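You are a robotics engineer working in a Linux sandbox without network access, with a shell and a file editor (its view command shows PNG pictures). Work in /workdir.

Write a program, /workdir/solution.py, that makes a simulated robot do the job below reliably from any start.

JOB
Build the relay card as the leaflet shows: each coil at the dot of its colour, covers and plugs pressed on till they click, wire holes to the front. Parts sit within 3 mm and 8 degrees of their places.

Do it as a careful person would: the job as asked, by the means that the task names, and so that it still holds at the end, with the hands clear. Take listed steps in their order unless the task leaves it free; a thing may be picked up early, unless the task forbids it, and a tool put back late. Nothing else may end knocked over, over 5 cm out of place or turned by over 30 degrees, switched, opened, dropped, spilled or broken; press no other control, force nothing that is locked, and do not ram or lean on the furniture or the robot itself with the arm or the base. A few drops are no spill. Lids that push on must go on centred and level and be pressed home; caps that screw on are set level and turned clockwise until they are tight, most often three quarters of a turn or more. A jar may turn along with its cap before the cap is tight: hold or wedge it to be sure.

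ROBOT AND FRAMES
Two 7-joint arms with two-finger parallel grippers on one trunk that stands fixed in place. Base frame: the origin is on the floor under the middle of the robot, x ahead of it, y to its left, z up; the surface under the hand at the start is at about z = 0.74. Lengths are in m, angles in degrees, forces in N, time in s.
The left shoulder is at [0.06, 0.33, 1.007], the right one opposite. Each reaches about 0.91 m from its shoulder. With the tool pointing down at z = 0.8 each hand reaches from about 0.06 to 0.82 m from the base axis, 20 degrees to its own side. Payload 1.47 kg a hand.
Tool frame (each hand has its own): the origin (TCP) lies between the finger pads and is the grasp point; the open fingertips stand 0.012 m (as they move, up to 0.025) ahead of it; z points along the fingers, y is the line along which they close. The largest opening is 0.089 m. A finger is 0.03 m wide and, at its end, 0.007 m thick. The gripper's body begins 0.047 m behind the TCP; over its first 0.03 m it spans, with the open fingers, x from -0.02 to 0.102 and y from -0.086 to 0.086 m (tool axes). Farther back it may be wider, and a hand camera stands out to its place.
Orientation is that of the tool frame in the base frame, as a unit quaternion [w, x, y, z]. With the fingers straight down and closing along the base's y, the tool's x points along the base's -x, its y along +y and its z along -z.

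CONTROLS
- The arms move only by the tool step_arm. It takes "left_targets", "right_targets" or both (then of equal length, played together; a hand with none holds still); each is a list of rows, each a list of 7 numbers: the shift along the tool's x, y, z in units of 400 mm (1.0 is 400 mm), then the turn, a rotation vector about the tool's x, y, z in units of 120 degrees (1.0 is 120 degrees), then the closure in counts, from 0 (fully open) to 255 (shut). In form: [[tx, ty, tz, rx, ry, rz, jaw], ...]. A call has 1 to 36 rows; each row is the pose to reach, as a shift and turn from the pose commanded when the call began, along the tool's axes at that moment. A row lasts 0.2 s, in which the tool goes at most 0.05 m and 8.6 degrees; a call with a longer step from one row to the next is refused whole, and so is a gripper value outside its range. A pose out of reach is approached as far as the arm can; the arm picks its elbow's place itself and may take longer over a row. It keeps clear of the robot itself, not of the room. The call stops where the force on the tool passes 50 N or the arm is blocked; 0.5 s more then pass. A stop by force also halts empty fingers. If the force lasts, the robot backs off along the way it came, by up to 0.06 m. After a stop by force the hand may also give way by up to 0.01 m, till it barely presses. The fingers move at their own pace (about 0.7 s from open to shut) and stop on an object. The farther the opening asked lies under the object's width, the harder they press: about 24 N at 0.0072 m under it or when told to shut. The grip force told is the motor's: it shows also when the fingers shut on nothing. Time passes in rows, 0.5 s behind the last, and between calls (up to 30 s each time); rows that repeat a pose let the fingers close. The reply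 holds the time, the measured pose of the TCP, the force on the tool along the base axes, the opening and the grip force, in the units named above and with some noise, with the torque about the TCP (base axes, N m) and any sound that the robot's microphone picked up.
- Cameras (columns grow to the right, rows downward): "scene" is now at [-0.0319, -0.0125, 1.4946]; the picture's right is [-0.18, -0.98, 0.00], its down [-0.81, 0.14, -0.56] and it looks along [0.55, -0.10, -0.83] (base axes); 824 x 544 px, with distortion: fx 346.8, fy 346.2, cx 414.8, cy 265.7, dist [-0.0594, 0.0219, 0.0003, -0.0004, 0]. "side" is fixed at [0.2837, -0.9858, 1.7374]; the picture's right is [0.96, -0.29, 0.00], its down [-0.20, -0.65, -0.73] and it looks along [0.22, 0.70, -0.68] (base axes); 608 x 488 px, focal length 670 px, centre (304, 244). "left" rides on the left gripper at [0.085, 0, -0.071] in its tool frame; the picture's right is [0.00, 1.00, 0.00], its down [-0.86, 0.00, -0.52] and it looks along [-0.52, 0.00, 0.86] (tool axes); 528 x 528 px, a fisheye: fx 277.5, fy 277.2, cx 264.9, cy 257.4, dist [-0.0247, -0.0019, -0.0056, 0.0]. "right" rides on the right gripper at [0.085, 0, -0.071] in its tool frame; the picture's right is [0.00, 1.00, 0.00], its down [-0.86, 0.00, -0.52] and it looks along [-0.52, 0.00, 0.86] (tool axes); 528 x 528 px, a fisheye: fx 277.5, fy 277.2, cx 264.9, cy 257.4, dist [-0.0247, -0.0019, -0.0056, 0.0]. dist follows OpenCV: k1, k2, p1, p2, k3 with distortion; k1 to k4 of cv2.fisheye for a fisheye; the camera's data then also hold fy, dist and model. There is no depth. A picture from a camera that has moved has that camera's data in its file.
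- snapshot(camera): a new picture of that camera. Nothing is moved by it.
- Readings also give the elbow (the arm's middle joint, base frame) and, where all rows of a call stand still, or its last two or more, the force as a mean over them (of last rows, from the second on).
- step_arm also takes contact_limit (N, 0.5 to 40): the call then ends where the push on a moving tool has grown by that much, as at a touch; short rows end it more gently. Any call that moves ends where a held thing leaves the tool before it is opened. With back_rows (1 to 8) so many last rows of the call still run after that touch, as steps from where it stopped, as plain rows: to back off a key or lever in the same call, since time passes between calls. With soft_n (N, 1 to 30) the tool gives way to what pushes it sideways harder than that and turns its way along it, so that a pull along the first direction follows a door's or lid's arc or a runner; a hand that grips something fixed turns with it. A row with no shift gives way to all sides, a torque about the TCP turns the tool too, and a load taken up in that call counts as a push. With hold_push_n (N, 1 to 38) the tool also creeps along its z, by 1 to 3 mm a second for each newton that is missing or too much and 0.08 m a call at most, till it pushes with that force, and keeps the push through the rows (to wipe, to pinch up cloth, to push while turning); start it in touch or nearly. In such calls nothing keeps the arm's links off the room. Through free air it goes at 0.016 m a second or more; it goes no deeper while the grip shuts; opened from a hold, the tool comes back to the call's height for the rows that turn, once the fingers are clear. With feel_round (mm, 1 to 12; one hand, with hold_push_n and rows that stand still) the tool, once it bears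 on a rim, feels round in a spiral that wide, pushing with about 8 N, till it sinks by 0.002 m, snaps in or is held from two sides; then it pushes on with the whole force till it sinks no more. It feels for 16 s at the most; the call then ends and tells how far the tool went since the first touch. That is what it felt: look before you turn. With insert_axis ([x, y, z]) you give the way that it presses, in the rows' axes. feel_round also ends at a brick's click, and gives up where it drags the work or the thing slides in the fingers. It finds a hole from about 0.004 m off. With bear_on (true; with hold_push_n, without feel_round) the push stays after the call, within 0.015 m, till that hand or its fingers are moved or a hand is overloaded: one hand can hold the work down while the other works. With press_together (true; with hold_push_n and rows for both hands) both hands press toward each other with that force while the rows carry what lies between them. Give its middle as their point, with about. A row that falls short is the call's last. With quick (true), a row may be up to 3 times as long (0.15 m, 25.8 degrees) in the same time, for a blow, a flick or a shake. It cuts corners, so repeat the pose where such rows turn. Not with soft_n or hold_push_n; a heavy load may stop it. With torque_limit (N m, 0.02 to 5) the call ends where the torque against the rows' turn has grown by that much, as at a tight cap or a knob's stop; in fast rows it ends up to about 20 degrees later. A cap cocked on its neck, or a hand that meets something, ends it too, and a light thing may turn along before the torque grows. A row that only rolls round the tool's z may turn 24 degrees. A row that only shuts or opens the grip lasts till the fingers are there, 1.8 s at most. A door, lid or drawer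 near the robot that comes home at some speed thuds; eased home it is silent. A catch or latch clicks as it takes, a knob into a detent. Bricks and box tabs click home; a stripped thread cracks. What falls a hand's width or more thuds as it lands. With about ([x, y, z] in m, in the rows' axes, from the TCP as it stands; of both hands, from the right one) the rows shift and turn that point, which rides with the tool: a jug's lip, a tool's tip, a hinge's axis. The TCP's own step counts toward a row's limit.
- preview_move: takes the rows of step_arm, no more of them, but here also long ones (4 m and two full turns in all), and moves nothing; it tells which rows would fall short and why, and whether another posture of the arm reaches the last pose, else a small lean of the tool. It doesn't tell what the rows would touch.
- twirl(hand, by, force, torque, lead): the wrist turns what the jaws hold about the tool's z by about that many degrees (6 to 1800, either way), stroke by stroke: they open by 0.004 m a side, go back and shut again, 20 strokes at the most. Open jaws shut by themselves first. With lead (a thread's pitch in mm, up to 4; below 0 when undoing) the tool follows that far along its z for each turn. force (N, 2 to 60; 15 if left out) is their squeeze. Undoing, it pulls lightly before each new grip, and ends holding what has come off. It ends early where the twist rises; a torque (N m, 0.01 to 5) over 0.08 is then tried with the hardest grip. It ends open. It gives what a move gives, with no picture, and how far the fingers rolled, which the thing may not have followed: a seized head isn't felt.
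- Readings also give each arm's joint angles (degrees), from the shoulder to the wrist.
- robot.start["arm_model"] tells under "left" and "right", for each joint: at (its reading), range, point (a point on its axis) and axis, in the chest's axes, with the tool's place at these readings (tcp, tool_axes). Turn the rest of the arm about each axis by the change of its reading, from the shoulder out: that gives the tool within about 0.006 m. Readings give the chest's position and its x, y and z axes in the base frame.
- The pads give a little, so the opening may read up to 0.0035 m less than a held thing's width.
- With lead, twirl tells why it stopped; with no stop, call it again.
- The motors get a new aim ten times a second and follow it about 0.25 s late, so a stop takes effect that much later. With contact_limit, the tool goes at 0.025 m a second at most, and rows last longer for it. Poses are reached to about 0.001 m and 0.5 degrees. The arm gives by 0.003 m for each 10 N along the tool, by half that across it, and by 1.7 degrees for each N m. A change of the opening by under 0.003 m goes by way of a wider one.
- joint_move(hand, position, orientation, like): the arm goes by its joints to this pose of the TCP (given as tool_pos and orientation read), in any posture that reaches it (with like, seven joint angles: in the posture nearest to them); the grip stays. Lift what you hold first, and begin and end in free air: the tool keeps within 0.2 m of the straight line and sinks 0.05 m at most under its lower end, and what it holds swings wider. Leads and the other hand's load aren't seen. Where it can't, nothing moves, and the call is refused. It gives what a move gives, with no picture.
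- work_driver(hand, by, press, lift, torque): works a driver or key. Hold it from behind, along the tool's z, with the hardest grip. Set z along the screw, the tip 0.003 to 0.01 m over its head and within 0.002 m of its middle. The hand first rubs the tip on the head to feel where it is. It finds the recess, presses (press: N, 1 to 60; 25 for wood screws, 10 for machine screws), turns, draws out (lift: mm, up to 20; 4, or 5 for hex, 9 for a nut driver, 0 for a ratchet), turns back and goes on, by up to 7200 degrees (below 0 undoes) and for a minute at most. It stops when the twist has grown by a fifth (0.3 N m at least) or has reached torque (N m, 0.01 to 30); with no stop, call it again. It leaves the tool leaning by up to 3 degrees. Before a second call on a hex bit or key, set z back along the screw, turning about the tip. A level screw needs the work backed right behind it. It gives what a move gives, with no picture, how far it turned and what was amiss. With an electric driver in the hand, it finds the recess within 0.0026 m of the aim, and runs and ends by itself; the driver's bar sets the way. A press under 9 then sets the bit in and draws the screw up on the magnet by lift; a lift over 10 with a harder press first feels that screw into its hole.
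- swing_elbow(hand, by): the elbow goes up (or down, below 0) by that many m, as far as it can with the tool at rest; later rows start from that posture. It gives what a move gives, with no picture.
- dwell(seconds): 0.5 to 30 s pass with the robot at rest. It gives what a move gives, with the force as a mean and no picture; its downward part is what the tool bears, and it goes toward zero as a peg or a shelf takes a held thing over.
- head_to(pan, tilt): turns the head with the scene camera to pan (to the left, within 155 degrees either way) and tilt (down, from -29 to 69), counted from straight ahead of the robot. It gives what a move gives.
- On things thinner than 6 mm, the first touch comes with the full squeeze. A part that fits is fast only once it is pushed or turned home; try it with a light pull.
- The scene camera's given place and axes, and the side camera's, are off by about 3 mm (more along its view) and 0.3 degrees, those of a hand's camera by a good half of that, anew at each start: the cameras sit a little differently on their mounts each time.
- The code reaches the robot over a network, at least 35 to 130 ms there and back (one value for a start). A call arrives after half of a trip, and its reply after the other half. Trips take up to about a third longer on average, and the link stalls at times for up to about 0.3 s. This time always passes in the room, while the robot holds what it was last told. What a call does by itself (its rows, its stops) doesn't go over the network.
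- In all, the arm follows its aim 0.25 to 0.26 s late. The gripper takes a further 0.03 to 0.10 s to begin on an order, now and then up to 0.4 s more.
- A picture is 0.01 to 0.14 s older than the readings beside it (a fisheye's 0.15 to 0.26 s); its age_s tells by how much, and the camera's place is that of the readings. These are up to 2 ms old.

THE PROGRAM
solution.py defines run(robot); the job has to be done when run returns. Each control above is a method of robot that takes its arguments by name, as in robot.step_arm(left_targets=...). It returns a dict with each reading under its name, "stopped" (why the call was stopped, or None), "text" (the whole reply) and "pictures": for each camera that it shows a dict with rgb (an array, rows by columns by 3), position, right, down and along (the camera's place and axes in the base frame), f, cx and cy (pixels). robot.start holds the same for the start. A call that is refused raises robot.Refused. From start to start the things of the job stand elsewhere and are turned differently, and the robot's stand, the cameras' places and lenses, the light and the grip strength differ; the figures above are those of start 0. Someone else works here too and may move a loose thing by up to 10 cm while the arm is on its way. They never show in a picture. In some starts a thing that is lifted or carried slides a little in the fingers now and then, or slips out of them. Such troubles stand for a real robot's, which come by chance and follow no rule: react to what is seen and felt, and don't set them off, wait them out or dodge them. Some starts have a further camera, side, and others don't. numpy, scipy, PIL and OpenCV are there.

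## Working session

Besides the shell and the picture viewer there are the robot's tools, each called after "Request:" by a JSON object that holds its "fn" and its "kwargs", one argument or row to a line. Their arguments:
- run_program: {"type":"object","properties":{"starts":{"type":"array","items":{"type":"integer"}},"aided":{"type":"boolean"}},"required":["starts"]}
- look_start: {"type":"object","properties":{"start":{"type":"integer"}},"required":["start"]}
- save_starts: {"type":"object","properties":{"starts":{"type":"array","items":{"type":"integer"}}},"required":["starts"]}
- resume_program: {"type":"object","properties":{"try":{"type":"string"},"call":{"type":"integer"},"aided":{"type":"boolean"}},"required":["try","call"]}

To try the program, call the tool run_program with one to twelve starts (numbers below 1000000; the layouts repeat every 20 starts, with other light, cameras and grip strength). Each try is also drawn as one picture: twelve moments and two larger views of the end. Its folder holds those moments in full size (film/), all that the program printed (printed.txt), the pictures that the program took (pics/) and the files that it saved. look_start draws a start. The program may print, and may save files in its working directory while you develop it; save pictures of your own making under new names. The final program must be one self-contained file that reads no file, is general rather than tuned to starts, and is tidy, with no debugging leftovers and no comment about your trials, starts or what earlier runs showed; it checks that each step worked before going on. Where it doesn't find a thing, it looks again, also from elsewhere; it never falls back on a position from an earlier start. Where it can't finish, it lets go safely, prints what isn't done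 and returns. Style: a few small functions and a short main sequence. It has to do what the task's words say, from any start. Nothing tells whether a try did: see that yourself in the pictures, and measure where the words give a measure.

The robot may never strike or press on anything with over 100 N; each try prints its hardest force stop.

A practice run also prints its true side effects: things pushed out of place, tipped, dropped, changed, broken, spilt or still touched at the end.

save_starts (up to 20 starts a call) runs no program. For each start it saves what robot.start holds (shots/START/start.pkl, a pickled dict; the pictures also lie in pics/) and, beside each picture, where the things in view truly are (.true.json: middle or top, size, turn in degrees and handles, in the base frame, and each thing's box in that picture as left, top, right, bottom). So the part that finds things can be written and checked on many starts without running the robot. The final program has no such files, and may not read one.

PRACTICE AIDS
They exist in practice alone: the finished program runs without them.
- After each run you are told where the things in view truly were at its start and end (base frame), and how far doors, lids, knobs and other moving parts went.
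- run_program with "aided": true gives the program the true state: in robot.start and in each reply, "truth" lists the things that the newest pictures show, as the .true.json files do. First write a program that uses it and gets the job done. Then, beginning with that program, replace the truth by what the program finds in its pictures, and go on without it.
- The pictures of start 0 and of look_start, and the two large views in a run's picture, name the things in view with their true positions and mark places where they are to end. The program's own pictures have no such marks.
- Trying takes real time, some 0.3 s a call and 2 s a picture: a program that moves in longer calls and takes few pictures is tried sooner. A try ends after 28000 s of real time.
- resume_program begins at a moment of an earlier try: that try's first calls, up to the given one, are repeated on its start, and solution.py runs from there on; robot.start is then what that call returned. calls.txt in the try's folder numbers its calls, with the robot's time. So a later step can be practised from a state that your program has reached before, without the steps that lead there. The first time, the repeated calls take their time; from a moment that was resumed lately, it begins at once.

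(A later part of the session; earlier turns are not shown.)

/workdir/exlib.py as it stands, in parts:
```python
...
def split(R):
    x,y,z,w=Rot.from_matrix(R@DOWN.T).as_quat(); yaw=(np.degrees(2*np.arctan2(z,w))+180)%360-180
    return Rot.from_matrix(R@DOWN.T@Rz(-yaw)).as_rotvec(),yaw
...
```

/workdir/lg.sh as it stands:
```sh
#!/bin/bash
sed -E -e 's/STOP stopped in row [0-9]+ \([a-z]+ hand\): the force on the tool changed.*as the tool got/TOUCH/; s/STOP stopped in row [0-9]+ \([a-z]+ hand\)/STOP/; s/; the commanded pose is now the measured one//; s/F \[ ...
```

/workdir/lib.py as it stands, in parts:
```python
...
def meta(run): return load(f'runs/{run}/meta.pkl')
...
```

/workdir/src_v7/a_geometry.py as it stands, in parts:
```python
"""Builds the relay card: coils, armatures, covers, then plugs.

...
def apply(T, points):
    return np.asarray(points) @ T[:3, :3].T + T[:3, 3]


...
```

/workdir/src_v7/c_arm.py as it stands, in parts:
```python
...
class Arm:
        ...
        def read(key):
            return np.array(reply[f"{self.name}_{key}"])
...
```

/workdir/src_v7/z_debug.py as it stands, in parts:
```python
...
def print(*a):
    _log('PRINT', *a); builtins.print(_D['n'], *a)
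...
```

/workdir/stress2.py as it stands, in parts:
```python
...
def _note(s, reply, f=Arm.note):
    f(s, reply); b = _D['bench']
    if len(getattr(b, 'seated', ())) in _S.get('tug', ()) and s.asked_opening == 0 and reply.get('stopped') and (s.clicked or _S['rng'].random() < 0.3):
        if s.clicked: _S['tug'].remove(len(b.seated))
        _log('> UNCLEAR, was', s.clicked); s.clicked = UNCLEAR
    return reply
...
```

```bash
cd /workdir && cat > t_down.py <<'EOF'
import re,glob,collections,numpy as np
from scipy.spatial.transform import Rotation as R
def up(e): 
    u=R.from_euler('ZYX',[float(x) for x in e.split()],degrees=True).as_matrix()[2]; return tuple(float(x) for x in (u*5).round()/5+0.0)
C=collections.defaultdict(collections.Counter)
for f in sorted(glob.glob('runs/01[0-6]_*/log.txt')):
    L=[l for l in open(f) if l[0] in '>P']; plan=None
    for i,l in enumerate(L):
        if l.startswith('> plan_move'): plan=l
        if l.startswith('> set_down') and 'False]' in plan:
            m=re.match(r'> plan_move -> \[([a-z ]+)\([^|]*\|([^)]*)\).*\] \(([^|]*)\|([^)]*)\) False',plan)
            if not m: continue
            k=m[1]; p=np.array(m[3].split(),float); res='?'
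            U=[]
            for x in L[i+2:i+8]:
                if x.startswith('> update'): U.append(x)
                elif U: break
            for x in U:
                for mm in re.finditer(k+r'\(([^|]*)\|([^)]*)\)',x):
                    if np.linalg.norm((np.array(mm[1].split(),float)-p)[:2])<45: res=up(mm[2])
            C[k.split()[-1],up(m[4])][res]+=1
for k in sorted(C): print(k,dict(C[k]))
EOF
python t_down.py; for r in 141 153; do echo "#### $r"; ./lg.sh 016_start$r | sed -n '/STRESS drop cover/,$p' | grep -E "^> (plan_|set_d|insert)|^PRINT|^==|^> update|False" | grep -v "set_down" | sed -E 's/armature/arm/g' | cut -c1-175 | head -60; done
```

```text
('armature', (-1.0, 0.0, 0.0)) {(0.0, 0.0, -1.0): 16}
('armature', (-0.4, 0.0, 1.0)) {(0.0, 0.0, 1.0): 3}
('armature', (0.0, -1.0, 0.0)) {'?': 1, (0.0, -1.0, -0.4): 2}
('armature', (0.0, -0.4, 1.0)) {(0.0, 0.0, 1.0): 6}
('armature', (0.0, 0.0, 1.0)) {(0.0, 0.0, 1.0): 13}
('armature', (0.0, 0.4, 1.0)) {(0.0, 0.0, 1.0): 4}
('armature', (0.0, 1.0, 0.0)) {'?': 1, (0.0, 1.0, -0.4): 3}
('armature', (0.2, -0.2, 1.0)) {(0.0, 0.0, 1.0): 1}
('armature', (0.4, 0.0, 1.0)) {(0.0, 0.0, 1.0): 2, '?': 1}
('armature', (1.0, 0.0, 0.0)) {'?': 1}
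('coil', (-1.0, 0.0, 0.0)) {(-1.0, 0.0, 0.0): 2}
('coil', (-0.8, -0.6, 0.0)) {(-0.6, -0.8, 0.0): 1}
('coil', (0.0, -1.0, 0.0)) {(0.0, 1.0, 0.0): 1}
('coil', (0.0, 0.0, 1.0)) {(0.0, 0.0, 1.0): 8}
('coil', (0.0, 1.0, 0.0)) {(0.0, -1.0, 0.0): 1}
('coil', (0.2, -0.2, 1.0)) {(0.0, 0.0, 1.0): 1}
('coil', (0.8, 0.6, 0.0)) {(0.8, 0.8, 0.0): 1}
('coil', (1.0, 0.0, 0.0)) {(-1.0, 0.0, 0.0): 1}
('cover', (0.0, -1.0, 0.0)) {(0.0, 1.0, 0.0): 2}
('cover', (0.0, 0.0, 1.0)) {(0.0, 0.0, 1.0): 11, '?': 2}
('cover', (0.0, 1.0, 0.0)) {(0.0, -1.0, 0.0): 3}
('cover', (1.0, 0.0, 0.0)) {(-1.0, 0.0, 0.0): 1, (1.0, 0.0, 0.0): 4}
('plug', (-1.0, 0.0, 0.0)) {(-1.0, 0.0, 0.0): 2, '?': 1}
('plug', (0.0, 0.0, 1.0)) {(0.0, 0.0, 1.0): 35, (1.0, 0.0, 0.0): 1, (0.0, 0.0, -1.0): 1}
('plug', (0.0, 1.0, 0.0)) {(0.0, 1.0, 0.0): 1, '?': 1}
('plug', (1.0, 0.0, 0.0)) {(1.0, 0.0, 0.0): 8}
#### 141
PRINT Setback: STRESS drop cover.
> update [v429 v432 v435 v438 v441 v444 v447 v450] [cover(-28.4 -191.2 -2.4|179.2 0 0.0)1.16 cover(51.7 -190.6 -2.7|1.5 0 0)1.09 cover(-27.2 -260.3 -2.4|-0.3 0 0)0.99 cover(86
> update [v455 v458 v461 v464 v467 v470 v473 v476] [] n 16 cpu41.5
> update [v479 v482] [] n 16 cpu12.3
> update [v485 v488] [cover(87.0 -1.9 17.5|-3.1 11.5 89.0)0.96] n 16 cpu12.9
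> update [v491 v494] [cover(86.2 -43.7 15.9|177.3 -14.4 90.7)1.04] n 16 cpu13.4
== 494 fill cover(19.0 90.0 4.0|0.0 0 0.0)1.00
> plan_move -> [cover(-28.4 -191.2 -2.4|179.2 0 0.0)1.16 right G[0.0 (0 0 45.0|0.0 0 0) w34.5 o46] (19.0 90.0 4.0|0.0 0 0.0) True] cpu0.0
> update [v499 v502] [cover(-27.8 -189.2 -2.9|-0.8 0 0.0)1.27 cover(-28.3 -260.2 -2.4|0.0 0 0)0.99] n 16 cpu12.6
> plan_move -> [cover(-27.8 -189.2 -2.9|-0.8 0 0.0)1.27 right G[0.0 (0 0 45.0|0.0 0 0) w34.5 o46] (19.0 90.0 4.0|0.0 0 0.0) True] cpu0.0
> insert -> home cpu0.1
== 519 fill cover(19.0 30.0 4.0|0.0 0 0.0)1.00
> plan_move -> [cover(51.7 -190.6 -2.7|1.5 0 0)1.09 right G[0.0 (0 0 45.0|0.0 0 0) w34.5 o46] (19.0 30.0 4.0|0.0 0 0.0) True] cpu0.0
> update [v522 v525] [cover(52.1 -188.3 -3.4|179.5 0 0)1.28] n 16 cpu6.6
> plan_move -> [cover(52.1 -188.3 -3.4|179.5 0 0)1.28 right G[0.0 (0 0 45.0|0.0 0 0) w34.5 o46] (19.0 30.0 4.0|0.0 0 0.0) True] cpu0.0
> insert -> home cpu0.0
== 545 fill cover(19.0 -30.0 4.0|0.0 0 0.0)1.00
> plan_move -> [cover(-28.3 -260.2 -2.4|0.0 0 0)0.99 right G[0.0 (0.0 0 45.0|180.0 0 0) w34.5 o46] (19.0 -30.0 4.0|0.0 0 0.0) True] cpu0.1
> update [v548 v551] [cover(-27.4 -259.2 -2.7|-0.2 0 0)1.26] n 16 cpu9.6
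> plan_move -> [cover(-27.4 -259.2 -2.7|-0.2 0 0)1.26 right G[0.0 (0.0 0 45.0|180.0 0 0) w34.5 o46] (19.0 -30.0 4.0|0.0 0 0.0) True] cpu0.1
> insert -> home cpu0.0
== 574 fill cover(19.0 -90.0 4.0|0.0 0 0.0)1.00
> plan_move -> [cover(86.2 -43.7 15.9|177.3 -14.4 90.7)1.04 left G[2.8 (0.0 20.8 41.6|90.0 45.0 0) w45.2 o57] (-135.0 10.0 -3.0|0.0 0 0.0) False] cpu0.3
> update [v579 v582] [cover(85.7 -42.9 18.2|177.7 -11.9 91.4)1.11] n 16 cpu3.6
> update [v579 v582 v585 v588] [cover(85.9 -42.8 18.2|177.4 -13.0 90.9)1.11] n 16 cpu13.8
> plan_move -> [cover(85.9 -42.8 18.2|177.4 -13.0 90.9)1.11 left G[2.8 (0.0 20.8 41.6|90.0 45.0 0) w45.2 o57] (-135.0 10.0 -3.0|0.0 0 0.0) False] cpu0.3
> shows [v593] cover (86.0 -42.8 18.5|177.5 -13.2 91.1) -0.04 0.05 False
PRINT Setback: the cover is no longer where it was.
> shows [v598] arm (16.8 -83.4 29.1|-3.1 0 0) 0.50 -0.04 False
> update [v608 v611 v614 v617 v620 v623 v626 v629] [] n 15 cpu38.1
> update [v634 v637 v640 v643 v646 v649 v652 v655] [plug(-147.0 -143.1 -3.4|-82.4 0 0)0.92 cover(85.6 -44.2 18.0|177.1 -15.0 90.9)1.05 plug(-140.4 -192.0 4.3|-79.3 -90.0 0)0.8
> update [v658 v661] [] n 17 cpu2.0
> update [v664 v667] [] n 17 cpu3.6
> update [v670 v673] [] n 17 cpu5.0
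PRINT Traceback (most recent call last):
#### 153
PRINT Setback: STRESS drop cover.
> update [v557 v560 v563 v566 v569 v572 v575 v578] [cover(47.8 -260.3 -2.3|-178.8 0 0)1.21 cover(-31.7 -260.2 -3.3|1.1 0 0.0)1.15 cover(48.3 -189.9 -2.3|-0.8 0 0.0)1.11 cover(
> update [v583 v586 v589 v592 v595 v598 v601 v604] [cover(-88.9 -0.2 42.8|-12.2 -11.0 -178.7)0.91] n 16 cpu44.3
> update [v607 v610] [] n 16 cpu10.3
> update [v613 v616] [] n 16 cpu7.2
> update [v619 v622] [] n 16 cpu8.6
== 622 fill cover(19.0 90.0 4.0|0.0 0 0.0)1.00
> plan_move -> [cover(47.8 -260.3 -2.3|-178.8 0 0)1.21 right G[0.0 (0 0 45.0|0.0 0 0) w34.5 o46] (19.0 90.0 4.0|0.0 0 0.0) True] cpu0.0
> update [v627 v630] [cover(48.3 -190.5 -3.4|-0.3 0 0)1.28 cover(48.2 -260.9 -4.0|0.9 0 0)1.23] n 16 cpu9.2
> plan_move -> [cover(48.2 -260.9 -4.0|0.9 0 0)1.23 right G[0.0 (0.0 0 45.0|180.0 0 0) w34.5 o46] (19.0 90.0 4.0|0.0 0 0.0) True] cpu0.0
> shows [v636] cover (48.1 -261.1 -4.3|0.7 0 0) -0.18 0.25 False
PRINT Setback: the cover is no longer where it was.
> update [v651 v654 v657 v660 v663 v666 v669 v672] [cover(49.3 -259.7 -3.8|-0.9 0 0)1.15 cover(-30.7 -259.6 -2.3|179.0 0 0)1.13 cover(49.0 -190.2 -3.0|-179.6 0 0)1.04 plug(-11
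> update [v677 v680 v683 v686 v689 v692 v695 v698] [cover(-89.0 -1.8 43.9|166.9 11.3 175.3)0.61] n 16 cpu21.8
> update [v701 v704] [] n 16 cpu4.8
> update [v707 v710] [] n 16 cpu4.2
> update [v713 v716] [] n 16 cpu5.9
PRINT Traceback (most recent call last):
```

```bash
cd /workdir && cat > t_sh.py <<'EOF'
from lib import *
for f in sorted(glob.glob('runs/01[0-6]_*/log.txt')):
    run=f.split('/')[1]; L=open(f).read().split('\n')
    for i,l in enumerate(L):
        m=re.match(r'> shows \[v(\d+)\] ([a-z ]+) \(([^|]*)\|[^)]*\) (\S+) (\S+) False',l)
        if m and any('no longer' in x for x in L[i:i+7]):
            v=meta(run)['meta'][int(m[1])]; p=np.array(m[3].split(),float); d=None
            if v['truth']: d=min([norm((apply(inv(v['card']),np.array(t['centre'])*1000)-p)[:2]) for t in v['truth'] if t['name'].endswith(m[2])]+[999]); d='true %.0f'%d
            else:
                Q=[np.array(mm[1].split(),float) for x in [x for x in L[i:] if x.startswith('> update')][:3] for mm in re.finditer(m[2]+r'\(([^|]*)\|',x)]; d='seen %.0f'%min([norm((q-p)[:2]) for q in Q]+[999])
            print(run,m[1],m[2],p,m[4],m[5],d)
EOF
python t_sh.py; grep "v655\]" runs/016_start141/log.txt
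```

```text
010_start47 177 armature [-165.2  326.2  -13.1] -0.95 -0.44 seen 180
010_start55 248 armature [-124.1   88.4    4.4] -0.85 -0.09 seen 64
011_start65 520 plug [-123.3 -128.1   -3.3] -0.77 -0.52 seen 33
012_start82 1116 cover [-120.5  137.     1.4] 0.60 -0.28 true 11
014_start113 268 armature [110.5 258.1  -7. ] -0.64 -0.04 seen 72
015_start131 767 cover [-77.8  -6.9  19.5] 0.45 -0.10 true 20
015_start133 842 cover [  51.1 -259.7   -2.5] -0.17 0.22 true 1
015_start135 811 cover [-134.5   11.5   -5.7] 0.60 -0.36 true 2
016_start141 593 cover [ 86.  -42.8  18.5] -0.04 0.05 true 20
016_start145 606 armature [-113.4   10.1    9.9] -0.19 -0.05 true 35
016_start152 349 cover [ -13.4 -179.7   -2.6] -0.98 -0.19 true 64
016_start153 636 cover [  48.1 -261.1   -4.3] -0.18 0.25 true 1
016_start155 356 armature [-85.4  78.7   8.4] -0.63 -0.11 true 79
> update [v634 v637 v640 v643 v646 v649 v652 v655] [plug(-147.0 -143.1 -3.4|-82.4 -0.0 -0.0)0.92 cover(85.6 -44.2 18.0|177.1 -15.0 90.9)1.05 plug(-140.4 -192.0 4.3|-79.3 -90.0 0.0)0.89 plug(-128.8 -109.9 -2.1|4.2 -0.0 0.0)0.76 plug(-129.1 -60.6 -2.6|0.2 0.0 0.0)0.73 plug(-41.5 -90.3 23.7|179.2 8.9 179.1)0.59] n 17 cpu60.8
```

```bash
cd /workdir && for r in runs/016_*; do r=${r#runs/}; ./lg.sh $r | grep -A4 "UNCLEAR" | grep -E "UNCLEAR|^ [0-9]" | sed -E 's/^ [0-9]+ [0-9]+s . s \([^ ]+ [^ ]+ ([^|]+)\|[^)]*\)/ z\1/; s/ w[0-9.]+ g[0-9]+//; s/> UNCLEAR, was/\n/' | cut -c1-70 | tr '\n' ';' | sed 's/;;/\n/g'; echo; done; for r in 149 155; do echo "#### $r"; ./lg.sh 016_start$r | sed -n '/STRESS drop plug/,$p' | grep -E "^> (plan_|set_d|insert)|^PRINT|^==|^> update|False" | grep -v "set_down" | sed -E 's/armature/arm/g' | cut -c1-175 | head -60; done; for r in runs/016_*; do echo $r $(grep -o "^> update.* n [0-9]*" $r/log.txt | awk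 '{print $NF}' | uniq | tr '\n' ' '); done
```

```text
; True; z52.8 heard: pop; z49.8 {'cont': 12} ; z48.6 F [-2.7 -2.6 9.5] {'hold': 18, 'feel': 3} STOP: it sank and bea;
; True; z52.4 F [-0.8 0.1 -4.6] ; z49.2 F [-2.5 0.3 -1.3] {'cont': 12} ; z49.0 
 True; z39.3 F [ 0.6 1.1 -3.1] ; z36.6 F [-2.5 -1.1 0.2] {'cont': 12} ; z35.1 ;
; False; z101.6 ; z101.6 ; z126.6 ; z148.3 
 True; z52.2 F [-1.8 -1.7 -5.1] ; z50.6 F [-1.6 -1.6 -2.9] {'cont': 12} ; z51.2 
 False; z47.7 ; z44.3 F [-3.4 -0.8 3. ] {'cont': 12} ; z37.9 F [-1.6 -1.7 8.1] {'hold': 18, 'feel': 3} STOP: it sank and bea
 True; z40.7 F [ 1.2 0.9 -3.2] ; z38.1 F [-1.3 0.4 -2. ] {'cont': 12} ; z38.0 ;


; True; z52.7 F [ 0.2 0.2 -1.6] heard: pop; z49.9 F [-0.4 -0.2 1.9] {'cont': 12} ; z48.8 F [-3.4 -1.3 10.2] {'hold': 18, 'feel': 3} STOP: it sank and be
 True; z85.0 ; z85.0 ; z110.1 ; z131.8 ;
; True; z54.9 heard: pop; z50.8 F [-1. 0.1 -0.7] {'cont': 12} ; z49.1 F [-5.1 -1.7 7.6] {'hold': 18, 'feel': 3} STOP: it sank and bea
 False; z46.5 ; z43.3 F [-2.6 0.9 1.6] {'cont': 12} ; z36.3 F [-2.6 -0.9 8.6] {'hold': 18, 'feel': 3} STOP: it sank and bea
 True; z39.6 F [ 0.2 0.5 -2.8] ; z36.5 F [-2. 0.1 -1. ] {'cont': 12} ; z36.6 ;

; False; z91.3 ; z87.9 {'cont': 12} 
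 False; z42.9 ; z68.4 F [ 0.3 -1. 0.1] 
 False; z40.9 ; z62.2 
 None; z33.7 ; z50.4 F [-0.5 0.1 -1. ] 
 True; z52.4 F [ 0.1 0.2 -4.5] ; z49.5 F [-0.3 -0.2 -2.1] {'cont': 12} ; z50.4 ;
; True; z50.6 F [ 2. 2.7 -4.6] ; z50.4 F [-0.6 -0.8 3.7] {'cont': 12} heard: pop; z49.5 F [-2.7 -1.9 10.3] {'hold': 18, 'feel': 3} STOP: it sank and be
 True; z37.3 F [ 1.1 1.2 -3.2] ; z35.4 {'cont': 12} ; z35.4 ;
#### 149
PRINT Setback: STRESS drop plug.
> update [v611 v614 v617 v620 v623 v626 v629 v632] [plug(-147.4 -200.5 3.8|16.4 -90.0 0)1.01 plug(-36.6 -1.7 23.4|-28.7 0 180.0)0.92 plug(-130.3 -60.0 -3.3|0.2 0 0)0.89] n 16 
== 632 fill plug(-39.5 30.0 1.0|0.0 0 0.0)1.00
> plan_move -> [plug(-36.6 -1.7 23.4|-28.7 0 180.0)0.92 right G[23.2 (-0.1 4.5 -11.7|91.3 0 -180.0) w15.2 o27] (-135.0 10.0 21.0|151.6 0 0) False] cpu13.2
> update [v635 v638] [plug(-36.3 -1.4 24.2|-28.2 0 -180.0)1.00] n 16 cpu14.6
> update [v635 v638 v641 v644] [plug(-36.3 -1.3 23.9|-28.4 0 180.0)1.02] n 16 cpu40.9
> plan_move -> [plug(-36.3 -1.3 23.9|-28.4 0 180.0)1.02 right G[17.9 (-0.1 4.5 -10.1|91.6 0 180.0) w15.3 o27] (-135.0 10.0 21.0|151.9 0 0.0) False] cpu11.5
> plan_move -> [plug(-130.3 -60.0 -3.3|0.2 0 0)0.89 right G[0.0 (0 0 35.9|0.0 0 0) w17.7 o30] (-39.5 30.0 1.0|0.0 0 0.0) True] cpu0.1
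> update [v662 v665] [plug(-130.3 -59.4 -2.9|0.9 0 0)1.00 plug(-134.6 9.8 21.1|-28.1 0 -180.0)0.90] n 16 cpu7.9
> plan_move -> [plug(-130.3 -59.4 -2.9|0.9 0 0)1.00 right G[0.0 (0 0 35.9|0.0 0 0) w17.7 o30] (-39.5 30.0 1.0|0.0 0 0.0) True] cpu0.0
> insert -> home cpu0.0
== 683 fill plug(-39.5 -30.0 1.0|0.0 0 0.0)1.00
> plan_move -> [plug(-147.4 -200.5 3.8|16.4 -90.0 0)1.01 right G[4.4 (22.2 0 16.1|180.0 -90.0 0) w17.7 o30] (-83.6 -1.4 4.4|-45.0 -90.0 0) False] cpu3.7
> update [v686 v689] [plug(-147.4 -199.0 4.3|17.8 -90.0 0)1.06] n 16 cpu4.7
> update [v686 v689 v692 v695] [plug(-147.1 -199.7 4.8|16.4 -90.0 0)1.08] n 16 cpu6.7
> plan_move -> [plug(-147.1 -199.7 4.8|16.4 -90.0 0)1.08 right G[4.4 (22.2 0 16.1|180.0 -90.0 0) w17.7 o30] (-83.6 -1.4 4.4|-45.0 -90.0 0) False] cpu3.5
PRINT Setback: stopped (right hand): the held thing left the tool.
PRINT Traceback (most recent call last):
#### 155
PRINT Setback: STRESS drop plug.
> update [v738 v741 v744 v747 v750 v753 v756 v759] [plug(-130.1 -60.1 -3.3|0.4 0 0.0)0.95 plug(-130.0 -210.1 -3.4|-0.1 0 0.0)0.93 plug(-130.1 -160.0 -2.9|1.0 0 0)0.87] n 15 cp
> update [v764 v767 v770 v773 v776 v779 v782 v785] [plug(-43.8 64.8 6.2|-6.4 -9.6 65.0)1.02] n 16 cpu19.5
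PRINT Traceback (most recent call last):
runs/016_start141 9 16 15 16 15 17
runs/016_start143 9 16 15 16
runs/016_start144 9 16
runs/016_start145 9 16 15 16 15 16 15 16 15 16
runs/016_start147 10 16 15 16 15 16 15 16 15 16 15 16 15 16 15 16 15 16 15 16
runs/016_start149 9 16 15 16
runs/016_start152 8 16
runs/016_start153 9 16
runs/016_start155 8 16 15 16
runs/016_start156 8 16
```

```bash
cd /workdir && cat build.sh && wc -l src/* && cat src/e_grasp.py
```

```text
#!/bin/bash
cd /workdir; if [ "$1" = final ]; then cat src/[a-y]_*.py > solution.py; else cat src/*.py > solution.py; fi; python -m py_compile solution.py && wc -l solution.py
  244 src/a_geometry.py
  380 src/b_vision.py
  149 src/c_arm.py
  205 src/d_bench.py
  155 src/e_grasp.py
  197 src/f_job.py
   84 src/z_debug.py
 1414 total
# ---------------------------------------------------------------- choosing a grip

Grasp = namedtuple("Grasp", "cost tool width opening like")
Move = namedtuple("Move", "part arm grasp goal final")


def grasps_along(kind, attitudes, asides, shallows):
    """Ways to hold a part between the pads, with a cost for a poorer hold or less play.

    The tool's pose is in the part's frame; like is the index of the first grasp with the same attitude.
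    """
    options = []
    for frame in pose(kind.middle) @ attitudes.reshape(-1, 4, 4):
        (x, y, z), like = apply(inv(frame), kind.points).T, len(options)
        for aside, shallow in itertools.product(sorted(asides, key=abs), shallows):
            depth = kind.depth - shallow * kind.grip[2]
            outside = np.maximum(abs(x - aside) - 15, z - depth)
            held, near = y[outside < -1.3 - 2 * shallow ** 2], y[outside < 1.3]
            width = len(held) and np.ptp(held)
            if width and width > max(np.ptp(near) - 0.5, norm(kind.grip * frame[:3, 1]) - 1.2):
                tool = frame @ pose((aside, held.min() + width / 2, depth - tip_reach(width)))
                cost = 0.4 * abs(aside) + 60 * shallow ** 2 + (180 - lean_of(frame)) / 30 + skew_of(tool) / 3
                options += [Grasp(cost + 6 - play / 2, tool, width, round(width + play), like) for play in (12, 6)]
    return options


def skew_of(tool):
    """The angle between the line along which the fingers close and the part's nearest axis."""
    return np.degrees(np.arccos(min(abs(tool[:3, 1]).max(), 1)))


@functools.lru_cache
def square_grasps(kind):
    """Grasps with the pads on two sides of the part."""
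    pitches = pose(turn=[(0, pitch, 0) for pitch in range(15, 361, 15)])
    return grasps_along(kind, kind.sides[:, None] @ pitches, range(-10, 11, 5), (0, 0.15, 0.35, 0.65, 1))


def pinches(part, card):
    """Grasps from above, however the part lies, to get it out of a tight place."""
    leans = pose(turn=[(0, 0, 0), (0, -30, 0), (35, 0, 0), (-35, 0, 0)])
    attitudes = pose(turn=turn_of(inv(part.pose) @ card)) @ leans[:, None] @ YAWS @ DOWN
    return grasps_along(part.kind, attitudes, np.linspace(-12, 12, 17), np.linspace(0, 1, 11))


def hover(tool):
    """The pose from which the hand goes in, and to which it backs off."""
    return raised(tool @ pose((0, 0, -25)), 22)


def crowding(solids, tool, grasp):
    """A cost for how near the hand comes to the solids on its last way in and as it shuts."""
    solids, room = solids[gaps(solids, tool[:3, 3]) < 230], np.inf
    way = [tool, tool @ pose((0, 0, -12)), tool @ pose((0, 0, -25)), hover(tool), raised(tool, 15)]
    for T, opening in [(tool, round(grasp.width))] + [(T, grasp.opening) for T in way]:
        room = np.minimum(room, gaps(solids, apply(T, hand_points(opening))))
        if room.min() < 0.8:
            return np.inf
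    return np.maximum(3.5 - room, 0).sum() * 2


def stands(bench, part, attitudes=None):
    """Poses of a part on free places of the mat, facing all ways: upright, or in the given attitudes."""
    attitudes = pose(turn=part.kind.set_down) if attitudes is None else attitudes
    resting = [raised(T, -apply(T, part.kind.edges)[:, 2].min()) for T in attitudes @ pose(-part.kind.middle)]
    solids = bench.solids(without=part)
    disc = np.vstack([at_height(circle(r), 3) for r in np.linspace(1, part.kind.grip.max() / 2 + 20, 8)])
    free = [spot for spot in lattice(range(-155, 80, 20), range(-270, 280, 20), [MAT_Z]).reshape(-1, 3)
            if gaps(solids, apply(bench.card, spot + disc)).min() > 1]
    best = [spot for y in (10, -90, 110) for spot in sorted(free, key=lambda spot: norm(spot - (-130, y, 0)))[:1]]
    return [bench.card @ pose(spot) @ yaw @ T for spot in best for T in resting for yaw in YAWS[::3]]


def plan_grasp(bench, arm, part, start, goals, options, most_lean=62):
    """The best grasp that lifts a part from a pose and sets it at one of the goals, with that goal; or None."""
    solids = bench.solids(without=part)
    poses = np.array([*goals, start])[:, None]
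    tools = poses @ [grasp.tool for grasp in options]
    leans = 180 - lean_of(tools)
    costs = [grasp.cost for grasp in options] + (leans[-1] / 18) ** 2 + ((leans / 15) ** 2 + lean_of(poses) / 3)[:-1]
    costs += 15 * sum(norm(tools[-1, :, :3, 3] - T[:3, 3], axis=1) < 3 for T in bench.failed_grips)
    costs[(leans[-1] > 66) | (leans[:-1] > most_lean)] = np.inf

    @functools.cache
    def reached(at, i):
        return bench.can_reach(arm, tools[at, i]) and bench.can_reach(arm, raised(hover(tools[at, i]), 55))

    @functools.cache
    def trouble(at, i):
        return crowding(solids, tools[at, i], options[i]) if reached(at, options[i].like) else np.inf

    @functools.cache
    def leads_on(goal):
        return lean_of(goals[goal]) < 45 or options is not square_grasps(part.kind) or any(
            plan_grasp(bench, other, part, goals[goal], stands(bench, part), options) for other in bench.arms)

    best, plan = np.inf, None
    for goal, i in zip(*np.unravel_index(np.argsort(costs.round(2), None, kind="stable"), costs.shape)):
        cost = costs[goal, i]
        if cost >= best:
            break
        if cost + trouble(-1, i) < best and cost + trouble(-1, i) + trouble(goal, i) < best and leads_on(goal):
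            best, plan = cost + trouble(-1, i) + trouble(goal, i) - 0.5, (options[i], goals[goal])
    return plan


def plan_move(bench, parts, seat):
    """The most direct move of one of the parts toward a seat, or None."""
    seats = [seat.pose, seat.pose @ pose(turn=(0, 0, 180))][:1 + seat.kind.two_way]
    neighbours = [other for other in bench.loose if 0 < norm(other.middle - parts[0].middle) < 65]

    def seat_it(part):
        return seats, [grasp for grasp in square_grasps(part.kind) if skew_of(grasp.tool) < 1], 20

    def stand_it_up(part):
        return stands(bench, part), square_grasps(part.kind)

    def lay_it_down(part):
        return stands(bench, part, pose(turn=(0, 90, 0)) @ inv(part.kind.sides)), square_grasps(part.kind)

    def clear_it_away(part):
        return [T for T in stands(bench, part) if norm(T[:3, 3] - parts[0].middle) > 70], square_grasps(part.kind)

    def fish_it_out(part):
        return stands(bench, part, pose(turn=[turn_of(part.pose)])), pinches(part, bench.card)

    for way, part in [*itertools.product((seat_it, stand_it_up, lay_it_down), parts),
                      *itertools.product([clear_it_away], neighbours), (fish_it_out, parts[0])]:
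        choices = way(part)
        for arm in sorted(bench.arms, key=lambda arm: -arm.side * bench.place(part)[1]):
            plan = all(choices) and plan_grasp(bench, arm, part, part.pose, *choices)
            if plan:
                return Move(part, arm, *plan, way is seat_it)
    return None


def plan_nudge(bench, part):
    """The arm, first pose and stroke with which shut fingertips push a part to where there is most room; or None."""
    solids, points, strokes = bench.solids(without=part), apply(part.pose, part.kind.edges), []
    for heading, length in itertools.product(bench.card @ YAWS[::3], (15, 30, 45)):
        stroke, (x, y, z) = length * heading[:3, 0], apply(inv(heading), points).T
        if gaps(solids, points + np.linspace(0, stroke, 6)[:, None]).min() < min(gaps(solids, points).min(), 0) - 1.5:
            continue
        tightness = np.maximum(35 - gaps(solids, part.middle + stroke), 0).sum()
        for depth, aside, facing in itertools.product((9, 6, 3), (0, -4, 4, -8, 8), YAWS[::6]):
            tips = (x.min() - 16, y[z > z.max() - depth].mean() + aside, z.max() - depth)
            first = raised(heading @ pose(tips) @ facing @ DOWN, tip_reach(0))
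            strokes.append((tightness + abs(aside) - depth, first, (length + 6) * heading[:3, 0]))
    for (_, first, stroke), arm in itertools.product(sorted(strokes, key=lambda s: s[0]), bench.arms_in_turn()):
        swept = apply(first, hand_points(0)) + np.linspace(0, stroke, 4)[:, None]
        if gaps(solids, swept).min() > 1 and all(bench.can_reach(arm, T) for T in (hover(first), pose(stroke) @ first)):
            return arm, first, stroke
    return None
```

```bash
cd /workdir && cat src/f_job.py
```

```text
# ---------------------------------------------------------------- the job

PATIENCE = 8  # setbacks in a row after which the job is given up


def holds(arm, grasp):
    """Whether the fingers are shut on the part; one gripped askew may have turned to a narrower side."""
    return arm.asked_opening == 0 and max(grasp.width - 4 - skew_of(grasp.tool), 2) < arm.opening < grasp.width + 2


def lift(arm, kind, height):
    if arm.move(raised(arm.aim, height), contact_limit=LIGHT_PULL)["stopped"]:
        raise Setback(f"the {kind.name} is stuck")


def pick(bench, part, grasp, views):
    """Grips and lifts a part that the views show; returns its pose in the tool's frame."""
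    arm, kind = bench.arm, part.kind

    def look_again():
        in_sight = gaps(bench.solids(), np.linspace(part.middle, apply(arm.tool, CAMERA))[4:]).min() > 2
        if in_sight:
            views.append(arm.look(bench.card))
        T = settle(kind, part.pose, views).pose
        if in_sight and not shows(views[-1:], kind, T, -0.1):
            raise Setback(f"the {kind.name} is no longer where it was")
        return T

    bench.travel(hover(part.pose @ grasp.tool), grasp.opening)
    bench.loose.remove(part)
    tool = look_again() @ grasp.tool
    for target, rest in ((tool @ pose((0, 0, -25)), 0), (tool, 2)):
        arm.move(target, rest=rest, contact_limit=TOUCH)
        if norm((arm.tool - target)[:3, 3]) > 3:
            raise Setback(f"something is in the way to the {kind.name}")
    T = look_again()
    arm.move(arm.aim, 0, rest=1)
    if not holds(arm, grasp):
        raise Setback(f"the fingers didn't close on the {kind.name}")
    held = aligned(kind, inv(arm.tool) @ T, np.array([0, 1, 0]))[0]
    lift(arm, kind, 20)
    return pose((0, -(held @ grasp.tool)[1, 3], 0)) @ held


def insert(bench, kind, grasp, held, seat):
    """Sets the held part into its seat by feel: it is then "home", or has "missed", or was "blocked" high up.

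    A click has to last when the fingers open; if it doesn't, the part is gripped and pressed again.
    """
    arm, tool = bench.arm, seat @ inv(held)

    def height():
        return (arm.tool - tool)[2, 3]

    def home():
        if not kind.clicks:
            return height() < 0.6 * kind.entry
        return arm.tug() if arm.clicked is UNCLEAR and holds(arm, grasp) else arm.clicked

    bench.travel(raised(tool, kind.entry + 18), load=apply(held, kind.points))
    arm.clicked = False
    for spiral in (3, 6, 3):
        if not home():
            arm.sink(tool[2, 3] - 4)
        touch = height()
        if not home():
            if touch > kind.entry + 8:
                return "blocked"
            arm.move(arm.aim, rest=8, hold_push_n=18 if kind.clicks else 6, feel_round=spiral,
                     insert_axis=(-arm.aim[2, :3]).tolist())
        if home():
            arm.move(arm.aim, grasp.opening, rest=3)
            if home():
                break
            arm.move(arm.aim, 0, rest=1)
        elif height() > max(touch - 1.5, 3):
            arm.move(raised(tool, touch + 4), contact_limit=LIGHT_PULL)
    return "home" if home() or (kind.clicks and arm.tug()) else "missed"


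def set_down(bench, kind, grasp, stand):
    tool = stand @ grasp.tool
    bench.travel(raised(tool, 15), load=apply(inv(grasp.tool), kind.points))
    bench.arm.sink(tool[2, 3] - 8)
    bench.loose.append(Part(kind, stand))


def put_aside(bench, part, grasp, blocked):
    """Takes a part that didn't go in to the mat. A cover that was blocked has its open side up."""
    lift(bench.arm, part.kind, part.kind.entry + 5)
    free = (T for T in stands(bench, part, pose(turn=part.kind.set_down[:1]))
            if bench.can_reach(bench.arm, T @ grasp.tool) and crowding(bench.solids(), T @ grasp.tool, grasp) < 9)
    set_down(bench, part.kind, grasp, next(free, part.pose))
    if blocked and part.kind is COVER:
        bench.loose[-1].pose = bench.loose[-1].pose @ TURNED_OVER


def make(bench, move, views):
    """Makes a planned move and lets go; tells whether the part is then in its seat."""
    part, arm, grasp, goal, final = move
    bench.use(arm)
    try:
        held = pick(bench, part, grasp, views)
        if not final:
            set_down(bench, part.kind, grasp, goal)
            return False
        outcome = insert(bench, part.kind, grasp, held, goal)
        if outcome != "home":
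            put_aside(bench, part, grasp, outcome == "blocked")
        return outcome == "home"
    except Setback:
        bench.failed_grips.append(part.pose @ grasp.tool)
        arm.move(arm.aim)
        if holds(arm, grasp):
            arm.sink(CARD_HEIGHT)
        raise
    finally:
        arm.move(arm.aim, grasp.opening)
        arm.move(arm.aim @ pose((0, 0, -25)))
        arm.move(raised(arm.aim, 22), rest=2)


def nudge(bench, part):
    """Pushes a part that there is no room to grip toward a freer place."""
    plan = plan_nudge(bench, part)
    if not plan:
        raise Setback(f"there is no room to grip the {part.kind.name}")
    arm, first, stroke = plan
    bench.use(arm)
    bench.travel(hover(first), 0)
    if not arm.move(first, contact_limit=TOUCH)["stopped"]:
        arm.move(pose(stroke) @ first, contact_limit=TOUCH)
        bench.loose[bench.loose.index(part)] = Part(part.kind, pose(0.7 * (arm.tool - first)[:3, 3]) @ part.pose)
    arm.move(pose(-stroke / 8) @ hover(arm.aim))


def fill(bench, seat):
    """Brings a loose part into a seat, by way of the mat if need be. Parts astray on the card come first."""
    for _ in range(7):
        parts = sorted((p for p in bench.loose if p.kind is seat.kind), key=lambda part: -part.score)
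        if not parts:
            raise Setback(f"no {seat.kind.name} is in sight")
        parts = [part for part in parts if (abs(bench.place(part)[:2]) < (65, 140)).all()] or parts
        rough = plan_move(bench, parts, seat)
        bench.use(rough.arm if rough else bench.arm)
        part, views = bench.measure(rough.part if rough and rough.part in parts else parts[0])
        move = plan_move(bench, [part], seat)
        if not move:
            nudge(bench, part)
        elif make(bench, move, views):
            bench.seated.append(seat)
            bench.inspect()
            break
    if seat not in bench.seated:
        raise Setback(f"the {seat.kind.name} isn't in its seat")


def prepare(bench):
    """Finds the card, reads its dots and finds the parts."""
    bench.find_card()
    bench.seats = seats_of(bench.measure_card(), bench.card)
    for arm in bench.arms_in_turn():
        bench.survey(arm)


def build(bench):
    """Fills the seats in turn, till all are filled or setbacks keep on without any gain."""
    most, patience, upset = 0, PATIENCE, False
    while patience and (not bench.seats or bench.empty_seats()):
        try:
            if not bench.seats:
                prepare(bench)
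            elif upset:
                bench.take_stock()
            upset = False
            if bench.cover_lost and patience > PATIENCE / 2:
                raise Setback("a cover isn't in sight")
            fill(bench, bench.empty_seats()[0])
        except (Setback, bench.robot.Refused) as setback:
            print(f"Setback: {setback}.")
            bench.setbacks, patience, upset = bench.setbacks + 1, patience - 1, True
        if len(bench.seated) > most:
            most, patience = len(bench.seated), PATIENCE


def run(robot):
    bench = Bench(robot)
    build(bench)
    try:
        bench.park()
    except (Setback, robot.Refused) as setback:
        print(f"The hand isn't parked: {setback}.")
    missing = [f"{seat.kind.name} {RELAYS.index(round(bench.place(seat)[1])) + 1}" for seat in bench.empty_seats()]
    if bench.seats and not missing:
        print("The card is built.")
    else:
        print("Not done (relays counted from the left):", ", ".join(missing) or "the whole card")
```

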